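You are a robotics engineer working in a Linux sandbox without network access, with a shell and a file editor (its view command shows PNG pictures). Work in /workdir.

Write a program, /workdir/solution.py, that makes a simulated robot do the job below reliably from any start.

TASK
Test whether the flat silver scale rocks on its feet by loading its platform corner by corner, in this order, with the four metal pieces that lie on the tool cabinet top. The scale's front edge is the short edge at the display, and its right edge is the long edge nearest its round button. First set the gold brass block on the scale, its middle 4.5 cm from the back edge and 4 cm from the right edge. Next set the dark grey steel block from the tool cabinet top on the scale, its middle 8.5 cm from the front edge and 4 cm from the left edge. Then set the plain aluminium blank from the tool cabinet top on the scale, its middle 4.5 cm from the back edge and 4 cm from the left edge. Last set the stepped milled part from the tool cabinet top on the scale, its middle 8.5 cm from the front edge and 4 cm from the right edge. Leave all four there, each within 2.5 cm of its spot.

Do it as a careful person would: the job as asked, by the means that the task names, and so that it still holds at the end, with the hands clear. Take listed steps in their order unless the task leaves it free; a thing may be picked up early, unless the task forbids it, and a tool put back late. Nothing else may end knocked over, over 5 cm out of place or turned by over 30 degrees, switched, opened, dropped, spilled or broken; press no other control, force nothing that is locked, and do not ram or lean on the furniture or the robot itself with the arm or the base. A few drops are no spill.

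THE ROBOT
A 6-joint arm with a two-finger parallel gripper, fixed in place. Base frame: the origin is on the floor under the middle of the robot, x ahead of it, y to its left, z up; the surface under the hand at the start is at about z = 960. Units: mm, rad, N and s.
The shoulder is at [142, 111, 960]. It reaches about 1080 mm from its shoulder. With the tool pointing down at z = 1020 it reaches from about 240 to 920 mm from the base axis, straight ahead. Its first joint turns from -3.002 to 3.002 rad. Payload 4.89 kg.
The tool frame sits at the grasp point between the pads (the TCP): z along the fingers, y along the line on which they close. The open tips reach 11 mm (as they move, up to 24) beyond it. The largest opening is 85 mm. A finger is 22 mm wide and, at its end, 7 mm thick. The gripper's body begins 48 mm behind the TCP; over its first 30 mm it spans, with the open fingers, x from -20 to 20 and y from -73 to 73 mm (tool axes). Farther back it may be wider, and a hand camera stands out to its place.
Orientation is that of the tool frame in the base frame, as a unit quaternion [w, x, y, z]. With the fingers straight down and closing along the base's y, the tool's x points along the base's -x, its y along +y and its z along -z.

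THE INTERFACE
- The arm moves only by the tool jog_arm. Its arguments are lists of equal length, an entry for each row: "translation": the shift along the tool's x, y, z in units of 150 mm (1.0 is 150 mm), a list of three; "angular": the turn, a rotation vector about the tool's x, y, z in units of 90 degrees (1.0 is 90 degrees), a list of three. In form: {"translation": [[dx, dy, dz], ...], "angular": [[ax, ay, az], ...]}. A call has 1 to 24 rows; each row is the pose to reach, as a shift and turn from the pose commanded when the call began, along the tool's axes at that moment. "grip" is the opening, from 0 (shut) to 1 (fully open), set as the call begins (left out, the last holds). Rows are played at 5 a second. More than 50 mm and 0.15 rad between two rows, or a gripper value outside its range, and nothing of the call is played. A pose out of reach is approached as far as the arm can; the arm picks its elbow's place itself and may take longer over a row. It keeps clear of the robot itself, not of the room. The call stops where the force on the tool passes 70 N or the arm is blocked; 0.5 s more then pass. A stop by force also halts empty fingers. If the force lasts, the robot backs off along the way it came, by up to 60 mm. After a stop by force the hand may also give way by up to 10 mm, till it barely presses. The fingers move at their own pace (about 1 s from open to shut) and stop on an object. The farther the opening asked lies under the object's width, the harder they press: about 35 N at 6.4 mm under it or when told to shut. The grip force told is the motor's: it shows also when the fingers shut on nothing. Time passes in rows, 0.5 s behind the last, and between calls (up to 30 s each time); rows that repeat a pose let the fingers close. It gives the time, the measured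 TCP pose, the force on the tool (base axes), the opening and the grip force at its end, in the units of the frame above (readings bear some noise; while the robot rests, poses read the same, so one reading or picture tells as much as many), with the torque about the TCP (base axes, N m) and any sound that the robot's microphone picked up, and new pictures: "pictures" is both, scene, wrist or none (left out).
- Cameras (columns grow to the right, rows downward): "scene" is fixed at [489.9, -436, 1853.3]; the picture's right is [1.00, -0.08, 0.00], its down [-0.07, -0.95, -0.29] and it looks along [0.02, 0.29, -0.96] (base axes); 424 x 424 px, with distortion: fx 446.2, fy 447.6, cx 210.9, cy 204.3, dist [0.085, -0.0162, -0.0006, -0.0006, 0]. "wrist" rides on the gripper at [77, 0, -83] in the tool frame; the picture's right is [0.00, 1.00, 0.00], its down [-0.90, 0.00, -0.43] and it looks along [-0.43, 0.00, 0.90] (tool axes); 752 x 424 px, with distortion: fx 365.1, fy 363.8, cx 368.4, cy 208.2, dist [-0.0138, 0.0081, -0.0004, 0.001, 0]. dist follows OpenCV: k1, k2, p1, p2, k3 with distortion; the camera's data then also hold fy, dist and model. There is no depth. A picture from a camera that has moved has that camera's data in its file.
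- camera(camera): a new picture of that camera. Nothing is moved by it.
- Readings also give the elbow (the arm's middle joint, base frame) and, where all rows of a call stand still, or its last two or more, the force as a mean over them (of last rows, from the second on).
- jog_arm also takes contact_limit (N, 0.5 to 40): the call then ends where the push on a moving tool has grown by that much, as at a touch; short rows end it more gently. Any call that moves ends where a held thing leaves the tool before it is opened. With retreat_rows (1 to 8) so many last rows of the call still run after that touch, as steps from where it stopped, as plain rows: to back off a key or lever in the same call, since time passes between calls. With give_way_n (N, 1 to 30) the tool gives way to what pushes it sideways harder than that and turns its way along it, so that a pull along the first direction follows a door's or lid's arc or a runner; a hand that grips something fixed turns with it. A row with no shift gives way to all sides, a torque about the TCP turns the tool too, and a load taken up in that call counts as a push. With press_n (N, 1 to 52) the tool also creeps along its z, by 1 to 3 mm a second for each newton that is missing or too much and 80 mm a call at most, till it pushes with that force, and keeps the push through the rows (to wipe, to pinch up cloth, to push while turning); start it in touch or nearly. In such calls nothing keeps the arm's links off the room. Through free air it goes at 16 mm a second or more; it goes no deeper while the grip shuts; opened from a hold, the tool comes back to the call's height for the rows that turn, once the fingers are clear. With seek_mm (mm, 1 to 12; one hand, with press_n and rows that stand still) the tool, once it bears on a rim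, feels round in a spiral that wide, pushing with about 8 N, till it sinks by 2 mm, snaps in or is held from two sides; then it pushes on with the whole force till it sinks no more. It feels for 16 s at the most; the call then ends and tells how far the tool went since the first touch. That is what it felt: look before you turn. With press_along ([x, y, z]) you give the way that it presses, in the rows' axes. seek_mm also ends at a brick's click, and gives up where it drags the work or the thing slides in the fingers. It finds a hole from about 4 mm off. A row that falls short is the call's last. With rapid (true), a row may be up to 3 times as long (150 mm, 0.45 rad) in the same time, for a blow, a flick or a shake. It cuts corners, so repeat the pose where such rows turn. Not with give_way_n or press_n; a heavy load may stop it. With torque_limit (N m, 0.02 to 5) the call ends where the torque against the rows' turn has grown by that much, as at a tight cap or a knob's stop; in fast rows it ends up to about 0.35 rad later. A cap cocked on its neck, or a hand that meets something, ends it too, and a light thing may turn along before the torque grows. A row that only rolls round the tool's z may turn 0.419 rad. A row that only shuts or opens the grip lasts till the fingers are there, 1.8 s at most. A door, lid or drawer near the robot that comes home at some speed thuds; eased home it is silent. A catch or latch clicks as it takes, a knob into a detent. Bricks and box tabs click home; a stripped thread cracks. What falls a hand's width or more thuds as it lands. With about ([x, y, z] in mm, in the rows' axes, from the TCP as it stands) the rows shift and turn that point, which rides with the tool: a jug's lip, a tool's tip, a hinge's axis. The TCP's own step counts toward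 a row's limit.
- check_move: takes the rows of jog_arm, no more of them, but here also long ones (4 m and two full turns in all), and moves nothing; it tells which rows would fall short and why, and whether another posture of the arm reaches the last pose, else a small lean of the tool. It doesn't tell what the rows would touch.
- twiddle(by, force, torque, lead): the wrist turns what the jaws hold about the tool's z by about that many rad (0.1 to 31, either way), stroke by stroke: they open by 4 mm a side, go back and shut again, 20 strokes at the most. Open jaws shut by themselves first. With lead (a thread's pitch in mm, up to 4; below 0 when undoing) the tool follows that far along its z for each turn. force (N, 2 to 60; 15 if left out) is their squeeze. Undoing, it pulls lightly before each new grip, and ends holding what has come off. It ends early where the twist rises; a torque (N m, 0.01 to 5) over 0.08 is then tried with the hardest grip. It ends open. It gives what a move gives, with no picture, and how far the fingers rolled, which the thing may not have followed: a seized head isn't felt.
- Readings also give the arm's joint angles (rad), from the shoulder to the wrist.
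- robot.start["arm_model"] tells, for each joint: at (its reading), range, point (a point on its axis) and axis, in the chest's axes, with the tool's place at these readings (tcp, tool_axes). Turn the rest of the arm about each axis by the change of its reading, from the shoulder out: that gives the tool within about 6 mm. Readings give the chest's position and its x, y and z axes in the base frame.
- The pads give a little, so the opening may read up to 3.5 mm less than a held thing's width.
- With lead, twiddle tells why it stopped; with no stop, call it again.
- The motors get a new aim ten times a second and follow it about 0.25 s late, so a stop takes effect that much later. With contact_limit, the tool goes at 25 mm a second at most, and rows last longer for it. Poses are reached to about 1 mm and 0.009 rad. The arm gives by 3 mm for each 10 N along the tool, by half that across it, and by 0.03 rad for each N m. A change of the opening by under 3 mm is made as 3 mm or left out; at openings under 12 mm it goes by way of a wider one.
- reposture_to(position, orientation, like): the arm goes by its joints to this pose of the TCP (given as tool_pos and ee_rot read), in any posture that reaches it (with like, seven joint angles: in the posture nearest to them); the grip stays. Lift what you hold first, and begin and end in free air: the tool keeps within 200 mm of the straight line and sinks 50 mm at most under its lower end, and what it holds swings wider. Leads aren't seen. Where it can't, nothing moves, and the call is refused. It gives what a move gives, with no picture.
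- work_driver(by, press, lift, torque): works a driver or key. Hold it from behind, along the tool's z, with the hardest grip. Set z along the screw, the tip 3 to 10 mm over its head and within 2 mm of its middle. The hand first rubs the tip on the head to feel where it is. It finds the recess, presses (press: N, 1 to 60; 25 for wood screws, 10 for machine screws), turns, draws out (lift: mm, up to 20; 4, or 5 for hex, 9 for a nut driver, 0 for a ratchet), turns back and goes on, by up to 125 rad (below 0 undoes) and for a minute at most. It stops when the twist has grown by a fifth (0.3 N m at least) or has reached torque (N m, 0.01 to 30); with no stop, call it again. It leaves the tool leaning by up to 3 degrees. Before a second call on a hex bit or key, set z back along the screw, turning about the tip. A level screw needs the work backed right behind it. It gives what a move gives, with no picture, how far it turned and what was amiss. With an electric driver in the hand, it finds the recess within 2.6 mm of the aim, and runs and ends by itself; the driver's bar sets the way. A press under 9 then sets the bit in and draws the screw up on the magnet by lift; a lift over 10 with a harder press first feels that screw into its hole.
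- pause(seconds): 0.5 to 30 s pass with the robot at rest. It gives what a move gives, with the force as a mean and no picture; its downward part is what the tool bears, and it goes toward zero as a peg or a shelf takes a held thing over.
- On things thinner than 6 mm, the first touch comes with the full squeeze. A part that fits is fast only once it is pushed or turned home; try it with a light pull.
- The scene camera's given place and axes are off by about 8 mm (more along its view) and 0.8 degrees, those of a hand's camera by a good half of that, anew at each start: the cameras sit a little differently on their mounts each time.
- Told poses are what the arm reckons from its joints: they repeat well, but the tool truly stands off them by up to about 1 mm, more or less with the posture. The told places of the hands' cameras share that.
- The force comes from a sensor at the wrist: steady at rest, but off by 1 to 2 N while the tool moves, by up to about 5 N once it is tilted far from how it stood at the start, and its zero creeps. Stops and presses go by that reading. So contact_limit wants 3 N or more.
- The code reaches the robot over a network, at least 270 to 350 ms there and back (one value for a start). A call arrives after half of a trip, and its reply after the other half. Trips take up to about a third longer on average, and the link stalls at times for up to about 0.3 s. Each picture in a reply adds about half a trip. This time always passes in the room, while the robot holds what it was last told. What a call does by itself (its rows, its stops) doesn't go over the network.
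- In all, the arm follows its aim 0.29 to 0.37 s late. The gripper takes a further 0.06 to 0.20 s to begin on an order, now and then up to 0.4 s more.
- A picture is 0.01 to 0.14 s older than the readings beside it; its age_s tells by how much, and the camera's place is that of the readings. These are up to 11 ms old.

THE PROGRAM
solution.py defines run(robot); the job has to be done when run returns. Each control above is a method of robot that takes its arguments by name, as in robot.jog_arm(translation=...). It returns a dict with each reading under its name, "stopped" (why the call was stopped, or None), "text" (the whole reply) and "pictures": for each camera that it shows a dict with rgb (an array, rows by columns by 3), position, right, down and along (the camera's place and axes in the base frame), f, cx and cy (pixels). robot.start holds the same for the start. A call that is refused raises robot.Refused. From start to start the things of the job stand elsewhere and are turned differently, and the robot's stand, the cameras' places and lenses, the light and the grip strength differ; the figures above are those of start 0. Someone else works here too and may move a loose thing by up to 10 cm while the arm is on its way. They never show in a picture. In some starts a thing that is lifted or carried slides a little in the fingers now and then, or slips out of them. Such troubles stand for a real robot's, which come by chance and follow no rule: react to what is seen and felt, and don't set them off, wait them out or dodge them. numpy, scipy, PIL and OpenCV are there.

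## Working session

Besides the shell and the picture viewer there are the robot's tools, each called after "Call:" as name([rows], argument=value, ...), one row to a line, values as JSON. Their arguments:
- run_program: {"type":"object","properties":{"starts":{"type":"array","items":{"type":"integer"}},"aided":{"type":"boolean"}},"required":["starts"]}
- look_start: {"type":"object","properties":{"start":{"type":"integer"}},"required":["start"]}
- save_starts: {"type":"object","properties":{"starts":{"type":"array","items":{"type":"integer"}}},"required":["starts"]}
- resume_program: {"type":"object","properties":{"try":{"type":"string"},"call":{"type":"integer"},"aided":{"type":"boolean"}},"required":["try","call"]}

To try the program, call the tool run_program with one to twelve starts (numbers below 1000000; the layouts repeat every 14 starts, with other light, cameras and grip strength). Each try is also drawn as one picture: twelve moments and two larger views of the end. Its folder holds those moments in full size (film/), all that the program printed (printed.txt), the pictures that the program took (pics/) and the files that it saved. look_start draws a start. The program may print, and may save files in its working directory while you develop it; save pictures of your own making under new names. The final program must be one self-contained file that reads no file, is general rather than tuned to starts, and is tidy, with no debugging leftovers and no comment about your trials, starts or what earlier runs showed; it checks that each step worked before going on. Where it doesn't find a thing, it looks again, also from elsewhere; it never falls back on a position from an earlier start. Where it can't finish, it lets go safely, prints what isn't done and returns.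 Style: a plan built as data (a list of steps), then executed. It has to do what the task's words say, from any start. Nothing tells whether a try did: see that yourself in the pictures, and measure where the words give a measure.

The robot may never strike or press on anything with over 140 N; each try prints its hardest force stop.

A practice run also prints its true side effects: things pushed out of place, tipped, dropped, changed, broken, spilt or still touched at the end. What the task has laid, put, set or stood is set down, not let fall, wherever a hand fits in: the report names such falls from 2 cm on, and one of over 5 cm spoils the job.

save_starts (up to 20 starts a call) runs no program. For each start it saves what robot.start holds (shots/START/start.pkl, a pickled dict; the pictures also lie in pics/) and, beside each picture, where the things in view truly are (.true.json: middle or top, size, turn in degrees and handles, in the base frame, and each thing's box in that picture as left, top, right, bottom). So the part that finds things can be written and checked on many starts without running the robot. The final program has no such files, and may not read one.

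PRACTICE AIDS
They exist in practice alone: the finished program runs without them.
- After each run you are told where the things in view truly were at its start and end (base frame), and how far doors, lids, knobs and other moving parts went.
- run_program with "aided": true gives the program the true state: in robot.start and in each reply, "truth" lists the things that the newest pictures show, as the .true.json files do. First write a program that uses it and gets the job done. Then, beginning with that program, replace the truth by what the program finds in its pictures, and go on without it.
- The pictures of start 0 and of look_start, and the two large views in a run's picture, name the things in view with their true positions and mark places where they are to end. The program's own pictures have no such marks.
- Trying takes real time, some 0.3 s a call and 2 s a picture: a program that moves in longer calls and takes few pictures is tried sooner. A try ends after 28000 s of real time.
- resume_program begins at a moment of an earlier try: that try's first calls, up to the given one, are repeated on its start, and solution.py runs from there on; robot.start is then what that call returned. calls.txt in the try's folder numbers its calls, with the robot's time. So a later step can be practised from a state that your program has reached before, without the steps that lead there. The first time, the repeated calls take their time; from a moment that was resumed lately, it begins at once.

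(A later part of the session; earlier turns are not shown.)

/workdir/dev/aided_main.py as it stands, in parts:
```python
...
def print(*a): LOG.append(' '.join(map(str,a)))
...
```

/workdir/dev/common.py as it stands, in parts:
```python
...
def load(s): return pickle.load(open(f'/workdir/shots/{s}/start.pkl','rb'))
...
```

Call:
run_program(starts=[2,3,4,6,7,8,10,11,12,13], aided=true)

```text
start 2: the program ran to its end; ended at 151 s after 55 calls; force stops 0; side effects: none; picture: runs/004_start2/film.png
truly, at the start (base frame, mm): brass block middle [677.0, -250.0, 972.0], turned 12.0 degrees; parts scale pan top [504.0, -363.0, 978.0], turned 45.0 degrees; steel block middle [616.0, -163.0, 970.0], turned 45.0 degrees; aluminium blank middle [805.0, -224.0, 980.0], turned 45.0 degrees; unchecked part middle [689.0, -55.0, 980.0], turned 45.0 degrees; parts scale middle [517.0, -375.0, 969.0], turned 45.0 degrees; parts scale tare button middle [617.0, -397.0, 979.0], slid to -0.0 (shut 0.0, open 2.0); top tool cabinet drawer middle [509.0, -226.0, 872.0], slid to 0.0 (shut 0.0, open 375.0)
truly, at the end (base frame, mm): brass block middle [503.0, -298.0, 990.0], turned 45.0 degrees; parts scale pan top [504.0, -363.0, 978.0], turned 45.0 degrees; steel block middle [503.0, -425.0, 988.0], turned 45.0 degrees; aluminium blank middle [439.0, -361.0, 998.0], turned 45.0 degrees; unchecked part middle [565.0, -363.0, 998.0], turned 45.0 degrees; parts scale middle [517.0, -375.0, 969.0], turned 45.0 degrees; parts scale tare button middle [617.0, -397.0, 979.0], slid to -0.0 (shut 0.0, open 2.0); top tool cabinet drawer middle [509.0, -226.0, 872.0], slid to 0.0 (shut 0.0, open 375.0)
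truly, parts that move: parts scale tare button slides from 0 (shut) to 2 (open) mm: -0 at the start, -0 to -0 on the way, -0 at the end; top tool cabinet drawer slides from 0 (shut) to 375 (open) mm: 0 at the start, 0 to 0 on the way, 0 at the end

start 3: the program ran to its end; ended at 147 s after 55 calls; force stops 0; side effects: none; picture: runs/004_start3/film.png
truly, at the start (base frame, mm): brass block middle [781.0, -238.0, 972.0], turned 90.0 degrees; parts scale pan top [577.0, -365.0, 978.0], turned 45.0 degrees; steel block middle [689.0, -185.0, 970.0], turned -93.0 degrees; aluminium blank middle [923.0, -229.0, 980.0], turned 45.0 degrees; unchecked part middle [779.0, -62.0, 980.0], turned 45.0 degrees; parts scale middle [590.0, -378.0, 969.0], turned 45.0 degrees; top tool cabinet drawer middle [579.0, -226.0, 872.0], slid to 0.0 (shut 0.0, open 375.0)
truly, at the end (base frame, mm): brass block middle [576.0, -298.0, 990.0], turned 45.0 degrees; parts scale pan top [577.0, -365.0, 978.0], turned 45.0 degrees; steel block middle [576.0, -426.0, 988.0], turned -135.0 degrees; aluminium blank middle [514.0, -364.0, 998.0], turned 45.0 degrees; unchecked part middle [639.0, -365.0, 998.0], turned 45.0 degrees; parts scale middle [590.0, -378.0, 969.0], turned 45.0 degrees; parts scale tare button middle [689.0, -400.0, 979.0], slid to -0.0 (shut 0.0, open 2.0); top tool cabinet drawer middle [579.0, -226.0, 872.0], slid to 0.0 (shut 0.0, open 375.0)
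truly, parts that move: top tool cabinet drawer slides from 0 (shut) to 375 (open) mm: 0 at the start, 0 to 0 on the way, 0 at the end; parts scale tare button slides from 0 (shut) to 2 (open) mm: -0 at the start, -0 to -0 on the way, -0 at the end

start 4: the program ran to its end; ended at 152 s after 56 calls; force stops 0; side effects: none; picture: runs/004_start4/film.png
truly, at the start (base frame, mm): brass block middle [740.0, -175.0, 972.0], turned -40.0 degrees; parts scale pan top [538.0, -326.0, 978.0], turned 45.0 degrees; steel block middle [667.0, -120.0, 970.0], turned 152.0 degrees; aluminium blank middle [834.0, -79.0, 980.0], turned 45.0 degrees; unchecked part middle [721.0, -61.0, 980.0], turned 45.0 degrees; parts scale middle [551.0, -339.0, 969.0], turned 45.0 degrees
truly, at the end (base frame, mm): brass block middle [536.0, -262.0, 990.0], turned -135.0 degrees; parts scale pan top [538.0, -326.0, 978.0], turned 45.0 degrees; steel block middle [537.0, -389.0, 988.0], turned -135.0 degrees; aluminium blank middle [473.0, -325.0, 998.0], turned 45.0 degrees; unchecked part middle [599.0, -327.0, 998.0], turned 45.0 degrees; parts scale middle [551.0, -339.0, 969.0], turned 45.0 degrees; parts scale tare button middle [651.0, -361.0, 979.0], slid to -0.0 (shut 0.0, open 2.0); top tool cabinet drawer middle [544.0, -190.0, 872.0], slid to 0.0 (shut 0.0, open 375.0)
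truly, parts that move: parts scale tare button slides from 0 (shut) to 2 (open) mm: -0 at the start, -0 to -0 on the way, -0 at the end; top tool cabinet drawer slides from 0 (shut) to 375 (open) mm: 0 at the start, 0 to 0 on the way, 0 at the end

start 6: the program ran to its end; ended at 188 s after 71 calls; force stops 0; side effects: none; picture: runs/004_start6/film.png
truly, at the start (base frame, mm): brass block middle [646.0, -206.0, 972.0], turned -177.0 degrees; parts scale pan top [469.0, -328.0, 978.0], turned 45.0 degrees; steel block middle [565.0, -113.0, 970.0], turned -71.0 degrees; aluminium blank middle [735.0, -144.0, 980.0], turned 45.0 degrees; unchecked part middle [690.0, -47.0, 980.0], turned 45.0 degrees; parts scale middle [482.0, -341.0, 969.0], turned 45.0 degrees; parts scale tare button middle [582.0, -363.0, 979.0], slid to -0.0 (shut 0.0, open 2.0); top tool cabinet drawer middle [473.0, -190.0, 872.0], slid to 0.0 (shut 0.0, open 375.0)
truly, at the end (base frame, mm): brass block middle [469.0, -264.0, 990.0], turned -135.0 degrees; parts scale pan top [469.0, -328.0, 978.0], turned 45.0 degrees; steel block middle [468.0, -390.0, 988.0], turned -135.0 degrees; aluminium blank middle [405.0, -327.0, 998.0], turned 45.0 degrees; unchecked part middle [531.0, -328.0, 998.0], turned 45.0 degrees; parts scale middle [482.0, -341.0, 969.0], turned 45.0 degrees; parts scale tare button middle [582.0, -363.0, 979.0], slid to -0.0 (shut 0.0, open 2.0); top tool cabinet drawer middle [473.0, -190.0, 872.0], slid to 0.0 (shut 0.0, open 375.0)
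truly, parts that move: parts scale tare button slides from 0 (shut) to 2 (open) mm: -0 at the start, -0 to -0 on the way, -0 at the end; top tool cabinet drawer slides from 0 (shut) to 375 (open) mm: 0 at the start, 0 to 0 on the way, 0 at the end

start 7: the program ran to its end; ended at 246 s after 94 calls; force stops 0; side effects: none; picture: runs/004_start7/film.png
truly, at the start (base frame, mm): brass block middle [786.0, -263.0, 972.0], turned 45.0 degrees; parts scale pan top [576.0, -363.0, 978.0], turned 45.0 degrees; steel block middle [670.0, -159.0, 970.0], turned -160.0 degrees; aluminium blank middle [924.0, -226.0, 980.0], turned 45.0 degrees; unchecked part middle [776.0, -110.0, 980.0], turned 45.0 degrees; parts scale middle [588.0, -376.0, 969.0], turned 45.0 degrees; parts scale tare button middle [688.0, -398.0, 979.0], slid to -0.0 (shut 0.0, open 2.0)
truly, at the end (base frame, mm): brass block middle [574.0, -298.0, 990.0], turned 45.0 degrees; parts scale pan top [576.0, -363.0, 978.0], turned 45.0 degrees; steel block middle [574.0, -426.0, 988.0], turned -135.0 degrees; aluminium blank middle [510.0, -362.0, 998.0], turned 45.0 degrees; unchecked part middle [636.0, -363.0, 998.0], turned 45.0 degrees; parts scale middle [588.0, -376.0, 969.0], turned 45.0 degrees; parts scale tare button middle [688.0, -398.0, 979.0], slid to -0.0 (shut 0.0, open 2.0); top tool cabinet drawer middle [579.0, -226.0, 872.0], slid to 0.0 (shut 0.0, open 375.0)
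truly, parts that move: parts scale tare button slides from 0 (shut) to 2 (open) mm: -0 at the start, -0 to -0 on the way, -0 at the end; top tool cabinet drawer slides from 0 (shut) to 375 (open) mm: 0 at the start, 0 to 0 on the way, 0 at the end

start 8: the program ran to its end; ended at 150 s after 55 calls; force stops 0; side effects: none; picture: runs/004_start8/film.png
truly, at the start (base frame, mm): brass block middle [757.0, -191.0, 972.0], turned 41.0 degrees; parts scale pan top [530.0, -291.0, 978.0], turned 45.0 degrees; steel block middle [640.0, -103.0, 970.0], turned 82.0 degrees; aluminium blank middle [911.0, -141.0, 980.0], turned 45.0 degrees; unchecked part middle [754.0, -36.0, 980.0], turned 45.0 degrees; parts scale middle [542.0, -303.0, 969.0], turned 45.0 degrees; parts scale tare button middle [642.0, -325.0, 979.0], slid to -0.0 (shut 0.0, open 2.0); top tool cabinet drawer middle [544.0, -190.0, 872.0], slid to 0.0 (shut 0.0, open 375.0)
truly, at the end (base frame, mm): brass block middle [528.0, -225.0, 990.0], turned 45.0 degrees; parts scale pan top [530.0, -291.0, 978.0], turned 45.0 degrees; steel block middle [528.0, -352.0, 988.0], turned 45.0 degrees; aluminium blank middle [464.0, -289.0, 998.0], turned 45.0 degrees; unchecked part middle [591.0, -291.0, 998.0], turned 45.0 degrees; parts scale middle [542.0, -303.0, 969.0], turned 45.0 degrees; parts scale tare button middle [642.0, -325.0, 979.0], slid to -0.0 (shut 0.0, open 2.0); top tool cabinet drawer middle [544.0, -190.0, 872.0], slid to 0.0 (shut 0.0, open 375.0)
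truly, parts that move: parts scale tare button slides from 0 (shut) to 2 (open) mm: -0 at the start, -0 to -0 on the way, -0 at the end; top tool cabinet drawer slides from 0 (shut) to 375 (open) mm: 0 at the start, 0 to 0 on the way, 0 at the end

start 10: the program ran to its end; ended at 191 s after 74 calls; force stops 0; side effects: none; picture: runs/004_start10/film.png
truly, at the start (base frame, mm): brass block middle [795.0, -172.0, 972.0], turned 16.0 degrees; parts scale pan top [561.0, -279.0, 978.0], turned 45.0 degrees; steel block middle [653.0, -66.0, 970.0], turned -146.0 degrees; aluminium blank middle [931.0, -167.0, 980.0], turned 45.0 degrees; unchecked part middle [770.0, 5.0, 980.0], turned 45.0 degrees; parts scale middle [574.0, -291.0, 969.0], turned 45.0 degrees; parts scale tare button middle [674.0, -313.0, 979.0], slid to -0.0 (shut 0.0, open 2.0); top tool cabinet drawer middle [579.0, -155.0, 872.0], slid to 0.0 (shut 0.0, open 375.0)
truly, at the end (base frame, mm): brass block middle [560.0, -214.0, 990.0], turned 45.0 degrees; parts scale pan top [561.0, -279.0, 978.0], turned 45.0 degrees; steel block middle [560.0, -342.0, 988.0], turned -135.0 degrees; aluminium blank middle [495.0, -277.0, 998.0], turned 45.0 degrees; unchecked part middle [622.0, -278.0, 998.0], turned 45.0 degrees; parts scale middle [574.0, -291.0, 969.0], turned 45.0 degrees; parts scale tare button middle [674.0, -313.0, 979.0], slid to -0.0 (shut 0.0, open 2.0); top tool cabinet drawer middle [579.0, -155.0, 872.0], slid to 0.0 (shut 0.0, open 375.0)
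truly, parts that move: parts scale tare button slides from 0 (shut) to 2 (open) mm: -0 at the start, -0 to -0 on the way, -0 at the end; top tool cabinet drawer slides from 0 (shut) to 375 (open) mm: 0 at the start, 0 to 0 on the way, 0 at the end; second tool cabinet drawer slides from 0 (shut) to 375 (open) mm: 0 at the start, 0 to 0 on the way, 0 at the end; third tool cabinet drawer slides from 0 (shut) to 375 (open) mm: 0 at the start, 0 to 0 on the way, 0 at the end; fourth tool cabinet drawer slides from 0 (shut) to 375 (open) mm: 0 at the start, 0 to 0 on the way, 0 at the end

start 11: the program ran to its end; ended at 190 s after 73 calls; force stops 0; side effects: none; picture: runs/004_start11/film.png
truly, at the start (base frame, mm): brass block middle [701.0, -202.0, 972.0], turned -3.0 degrees; parts scale pan top [501.0, -289.0, 978.0], turned 45.0 degrees; steel block middle [596.0, -74.0, 970.0], turned -89.0 degrees; aluminium blank middle [831.0, -177.0, 980.0], turned 45.0 degrees; unchecked part middle [697.0, -23.0, 980.0], turned 45.0 degrees; top tool cabinet drawer middle [509.0, -155.0, 872.0], slid to 0.0 (shut 0.0, open 375.0); parts scale middle [514.0, -302.0, 969.0], turned 45.0 degrees
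truly, at the end (base frame, mm): brass block middle [500.0, -224.0, 990.0], turned 45.0 degrees; parts scale pan top [501.0, -289.0, 978.0], turned 45.0 degrees; steel block middle [500.0, -352.0, 988.0], turned -135.0 degrees; aluminium blank middle [436.0, -288.0, 998.0], turned 45.0 degrees; unchecked part middle [563.0, -290.0, 998.0], turned 45.0 degrees; parts scale middle [514.0, -302.0, 969.0], turned 45.0 degrees; parts scale tare button middle [614.0, -324.0, 979.0], slid to -0.0 (shut 0.0, open 2.0); top tool cabinet drawer middle [509.0, -155.0, 872.0], slid to 0.0 (shut 0.0, open 375.0)
truly, parts that move: top tool cabinet drawer slides from 0 (shut) to 375 (open) mm: 0 at the start, 0 to 0 on the way, 0 at the end; parts scale tare button slides from 0 (shut) to 2 (open) mm: -0 at the start, -0 to -0 on the way, -0 at the end

start 12: the program ran to its end; ended at 154 s after 56 calls; force stops 0; side effects: none; picture: runs/004_start12/film.png
truly, at the start (base frame, mm): brass block middle [697.0, -200.0, 972.0], turned 149.0 degrees; parts scale pan top [501.0, -288.0, 978.0], turned 45.0 degrees; steel block middle [591.0, -92.0, 970.0], turned -139.0 degrees; aluminium blank middle [835.0, -185.0, 980.0], turned 45.0 degrees; unchecked part middle [675.0, 8.0, 980.0], turned 45.0 degrees; parts scale middle [513.0, -301.0, 969.0], turned 45.0 degrees; parts scale tare button middle [613.0, -323.0, 979.0], slid to -0.0 (shut 0.0, open 2.0); top tool cabinet drawer middle [509.0, -155.0, 872.0], slid to 0.0 (shut 0.0, open 375.0); second tool cabinet drawer middle [509.0, -155.0, 779.0], slid to 0.0 (shut 0.0, open 375.0)
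truly, at the end (base frame, mm): brass block middle [499.0, -224.0, 990.0], turned 44.0 degrees; parts scale pan top [501.0, -289.0, 978.0], turned 45.0 degrees; steel block middle [499.0, -351.0, 988.0], turned -135.0 degrees; aluminium blank middle [435.0, -287.0, 998.0], turned 45.0 degrees; unchecked part middle [561.0, -288.0, 998.0], turned 45.0 degrees; parts scale middle [513.0, -301.0, 969.0], turned 45.0 degrees; parts scale tare button middle [613.0, -323.0, 979.0], slid to -0.0 (shut 0.0, open 2.0); top tool cabinet drawer middle [509.0, -155.0, 872.0], slid to 0.0 (shut 0.0, open 375.0)
truly, parts that move: parts scale tare button slides from 0 (shut) to 2 (open) mm: -0 at the start, -0 to -0 on the way, -0 at the end; top tool cabinet drawer slides from 0 (shut) to 375 (open) mm: 0 at the start, 0 to 0 on the way, 0 at the end; second tool cabinet drawer slides from 0 (shut) to 375 (open) mm: 0 at the start, 0 to 0 on the way, 0 at the end; third tool cabinet drawer slides from 0 (shut) to 375 (open) mm: 0 at the start, 0 to 0 on the way, 0 at the end; fourth tool cabinet drawer slides from 0 (shut) to 375 (open) mm: 0 at the start, 0 to 0 on the way, 0 at the end

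start 13: the program ran to its end; ended at 151 s after 55 calls; force stops 0; side effects: none; picture: runs/004_start13/film.png
truly, at the start (base frame, mm): brass block middle [774.0, -243.0, 972.0], turned 15.0 degrees; parts scale pan top [540.0, -328.0, 978.0], turned 45.0 degrees; steel block middle [688.0, -165.0, 970.0], turned 18.0 degrees; aluminium blank middle [844.0, -123.0, 980.0], turned 45.0 degrees; unchecked part middle [745.0, -87.0, 980.0], turned 45.0 degrees; parts scale middle [553.0, -341.0, 969.0], turned 45.0 degrees; top tool cabinet drawer middle [579.0, -226.0, 872.0], slid to 0.0 (shut 0.0, open 375.0); parts scale tare button middle [653.0, -363.0, 979.0], slid to -0.0 (shut 0.0, open 2.0)
truly, at the end (base frame, mm): brass block middle [539.0, -264.0, 990.0], turned 45.0 degrees; parts scale pan top [540.0, -328.0, 978.0], turned 45.0 degrees; steel block middle [540.0, -391.0, 988.0], turned 45.0 degrees; aluminium blank middle [476.0, -327.0, 998.0], turned 45.0 degrees; unchecked part middle [601.0, -328.0, 998.0], turned 45.0 degrees; parts scale middle [553.0, -341.0, 969.0], turned 45.0 degrees; parts scale tare button middle [653.0, -363.0, 979.0], slid to -0.0 (shut 0.0, open 2.0); top tool cabinet drawer middle [579.0, -226.0, 872.0], slid to 0.0 (shut 0.0, open 375.0)
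truly, parts that move: top tool cabinet drawer slides from 0 (shut) to 375 (open) mm: 0 at the start, 0 to 0 on the way, 0 at the end; parts scale tare button slides from 0 (shut) to 2 (open) mm: -0 at the start, -0 to -0 on the way, -0 at the end
```

```bash
cd /workdir; cat > dev/ev.py <<'E'
import pickle,sys,glob,numpy as np,re
for d in sys.argv[1:]:
    L=pickle.load(open(d+'/log.pkl','rb')); out=[]
    for i,l in enumerate(L):
        if l.get('stopped') and 'left the tool' in l['stopped']: out.append(f"{i}:slip[{l['tag']}]")
        elif l.get('stopped') and 'set' not in l['tag']: out.append(f"{i}:stop[{l['tag']}] {l['stopped'][:50]}")
    print(d,out)
    for ln in open(d+'/log.txt'):
        if 'moved' in ln: print('  ',re.sub("'size.*?\\],","",ln.strip())[:130])
        if 'touch at' in ln and float(ln.replace(']','').split()[-1])>2.5: print('  ',prev,ln.strip())
        if 'in hand' in ln: prev=ln.strip()
E
python3 dev/ev.py runs/004*; du -sh runs
```

```text
runs/004_start10 ['11:slip[held carry]', '59:slip[held carry]']
   moved {'name': 'brass block', 'centre': [727.0, -231.0, 972.0],  'yaw': 30.0, 'tilt': 0, 'foot_top_z': [960.0, 985.0]}
runs/004_start11 ['38:slip[held carry]', '58:slip[held lift]']
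   moved {'name': 'brass block', 'centre': [666.0, -244.0, 972.0],  'yaw': 0.0, 'tilt': 0, 'foot_top_z': [960.0, 985.0]}
runs/004_start12 []
runs/004_start13 []
runs/004_start2 []
runs/004_start3 []
runs/004_start4 []
runs/004_start6 ['48:slip[held carry]', '56:slip[held carry]']
runs/004_start7 ['10:slip[held lift]', '18:slip[held carry]', '38:slip[held carry]', '58:slip[held carry]', '79:slip[held carry]']
runs/004_start8 []
842M	runs
```

```bash
cd /workdir; df -h . | tail -1; python3 -c "
import pickle,cv2,numpy as np
ims=[]
for s,idx in ((10,(11,59)),(11,(38,58)),(6,(48,56)),(7,(10,18,38,58,79))):
    L=pickle.load(open(f'runs/004_start{s}/log.pkl','rb'))
    for i in idx:
        name=[l['tag'] for l in L[:i] if l['tag'].startswith('hover')][-1][6:]
        name={'stepped milled part':'unchecked part'}.get(name,name)
        f=lambda l:[(t['centre'],t['yaw'],t['tilt']) for t in l.get('truth',[]) if t['name']==name]
        print(s,i,name,'before',f(L[i-1]),'stop at',L[i]['tool_pos'],round(L[i]['t']-L[i-1]['t'],1),'lies',f(L[i+1]),L[i]['stopped'][:18])
        ims.append(cv2.resize((255*(L[i+1]['pictures']['wrist']['rgb']/255.)**.75).astype(np.uint8),None,fx=.5,fy=.5,interpolation=cv2.INTER_AREA))
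ims.append(ims[0]*0)
cv2.imwrite('dev/o.png',np.vstack([np.hstack(ims[k:k+4]) for k in (0,4,8)])[...,::-1])
"
```

```text
/dev/vda        252G  2.2G   79G   3% /
10 11 brass block before [([794.0, -173.0, 1013.0], 16.0, 0)] stop at [630.3, -184.1, 1024.2] 2.8 lies [([694.0, -180.0, 972.0], 30.0, 0)] stopped in row 10:
10 59 unchecked part before [([768.0, 3.0, 1018.0], 45.0, 0)] stop at [748.5, -70.1, 1041.2] 1.8 lies [([763.0, -19.0, 980.0], 45.0, 0)] stopped in row 5: 
11 38 aluminium blank before [([832.0, -178.0, 1019.0], 45.0, 1)] stop at [714.4, -136.9, 1027.8] 2.4 lies [([777.0, -163.0, 980.0], 55.0, 0)] stopped in row 7: 
11 58 unchecked part before [([696.0, -24.0, 980.0], 45.0, 0)] stop at [697.1, -23.1, 1040.2] 2.5 lies [([695.0, -24.0, 980.0], 45.0, 0)] stopped in row 6: 
6 48 unchecked part before [([690.0, -48.0, 1019.0], 45.0, 1)] stop at [656.0, -154.7, 1040.6] 2.3 lies [([676.0, -100.0, 980.0], 45.0, 0)] stopped in row 7: 
6 56 unchecked part before [([674.0, -100.0, 1020.0], 45.0, 0)] stop at [655.4, -157.0, 1040.1] 1.8 lies [([672.0, -109.0, 980.0], 45.0, 0)] stopped in row 4: 
7 10 brass block before [([786.0, -263.0, 973.0], 45.0, 0)] stop at [785.7, -263.2, 1022.6] 2.6 lies [([786.0, -264.0, 972.0], 45.0, 0)] stopped in row 6: 
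7 18 brass block before [([786.0, -264.0, 1012.0], 45.0, 0)] stop at [591.9, -291.1, 1026.2] 3.1 lies [([660.0, -269.0, 972.0], 45.0, 0)] stopped in row 11:
7 38 steel block before [([670.0, -159.0, 1010.0], -160.0, 0)] stop at [682.5, -289.0, 1024.4] 2.5 lies [([677.0, -221.0, 970.0], -152.0, 0)] stopped in row 8: 
7 58 aluminium blank before [([924.0, -226.0, 1019.0], 45.0, 0)] stop at [829.8, -222.6, 1028.2] 2.2 lies [([902.0, -225.0, 980.0], 45.0, 0)] stopped in row 6: 
7 79 unchecked part before [([774.0, -111.0, 1019.0], 45.0, 1)] stop at [679.9, -318.6, 1041.3] 3.5 lies [([715.0, -278.0, 980.0], 45.0, 0)] stopped in row 13:
```

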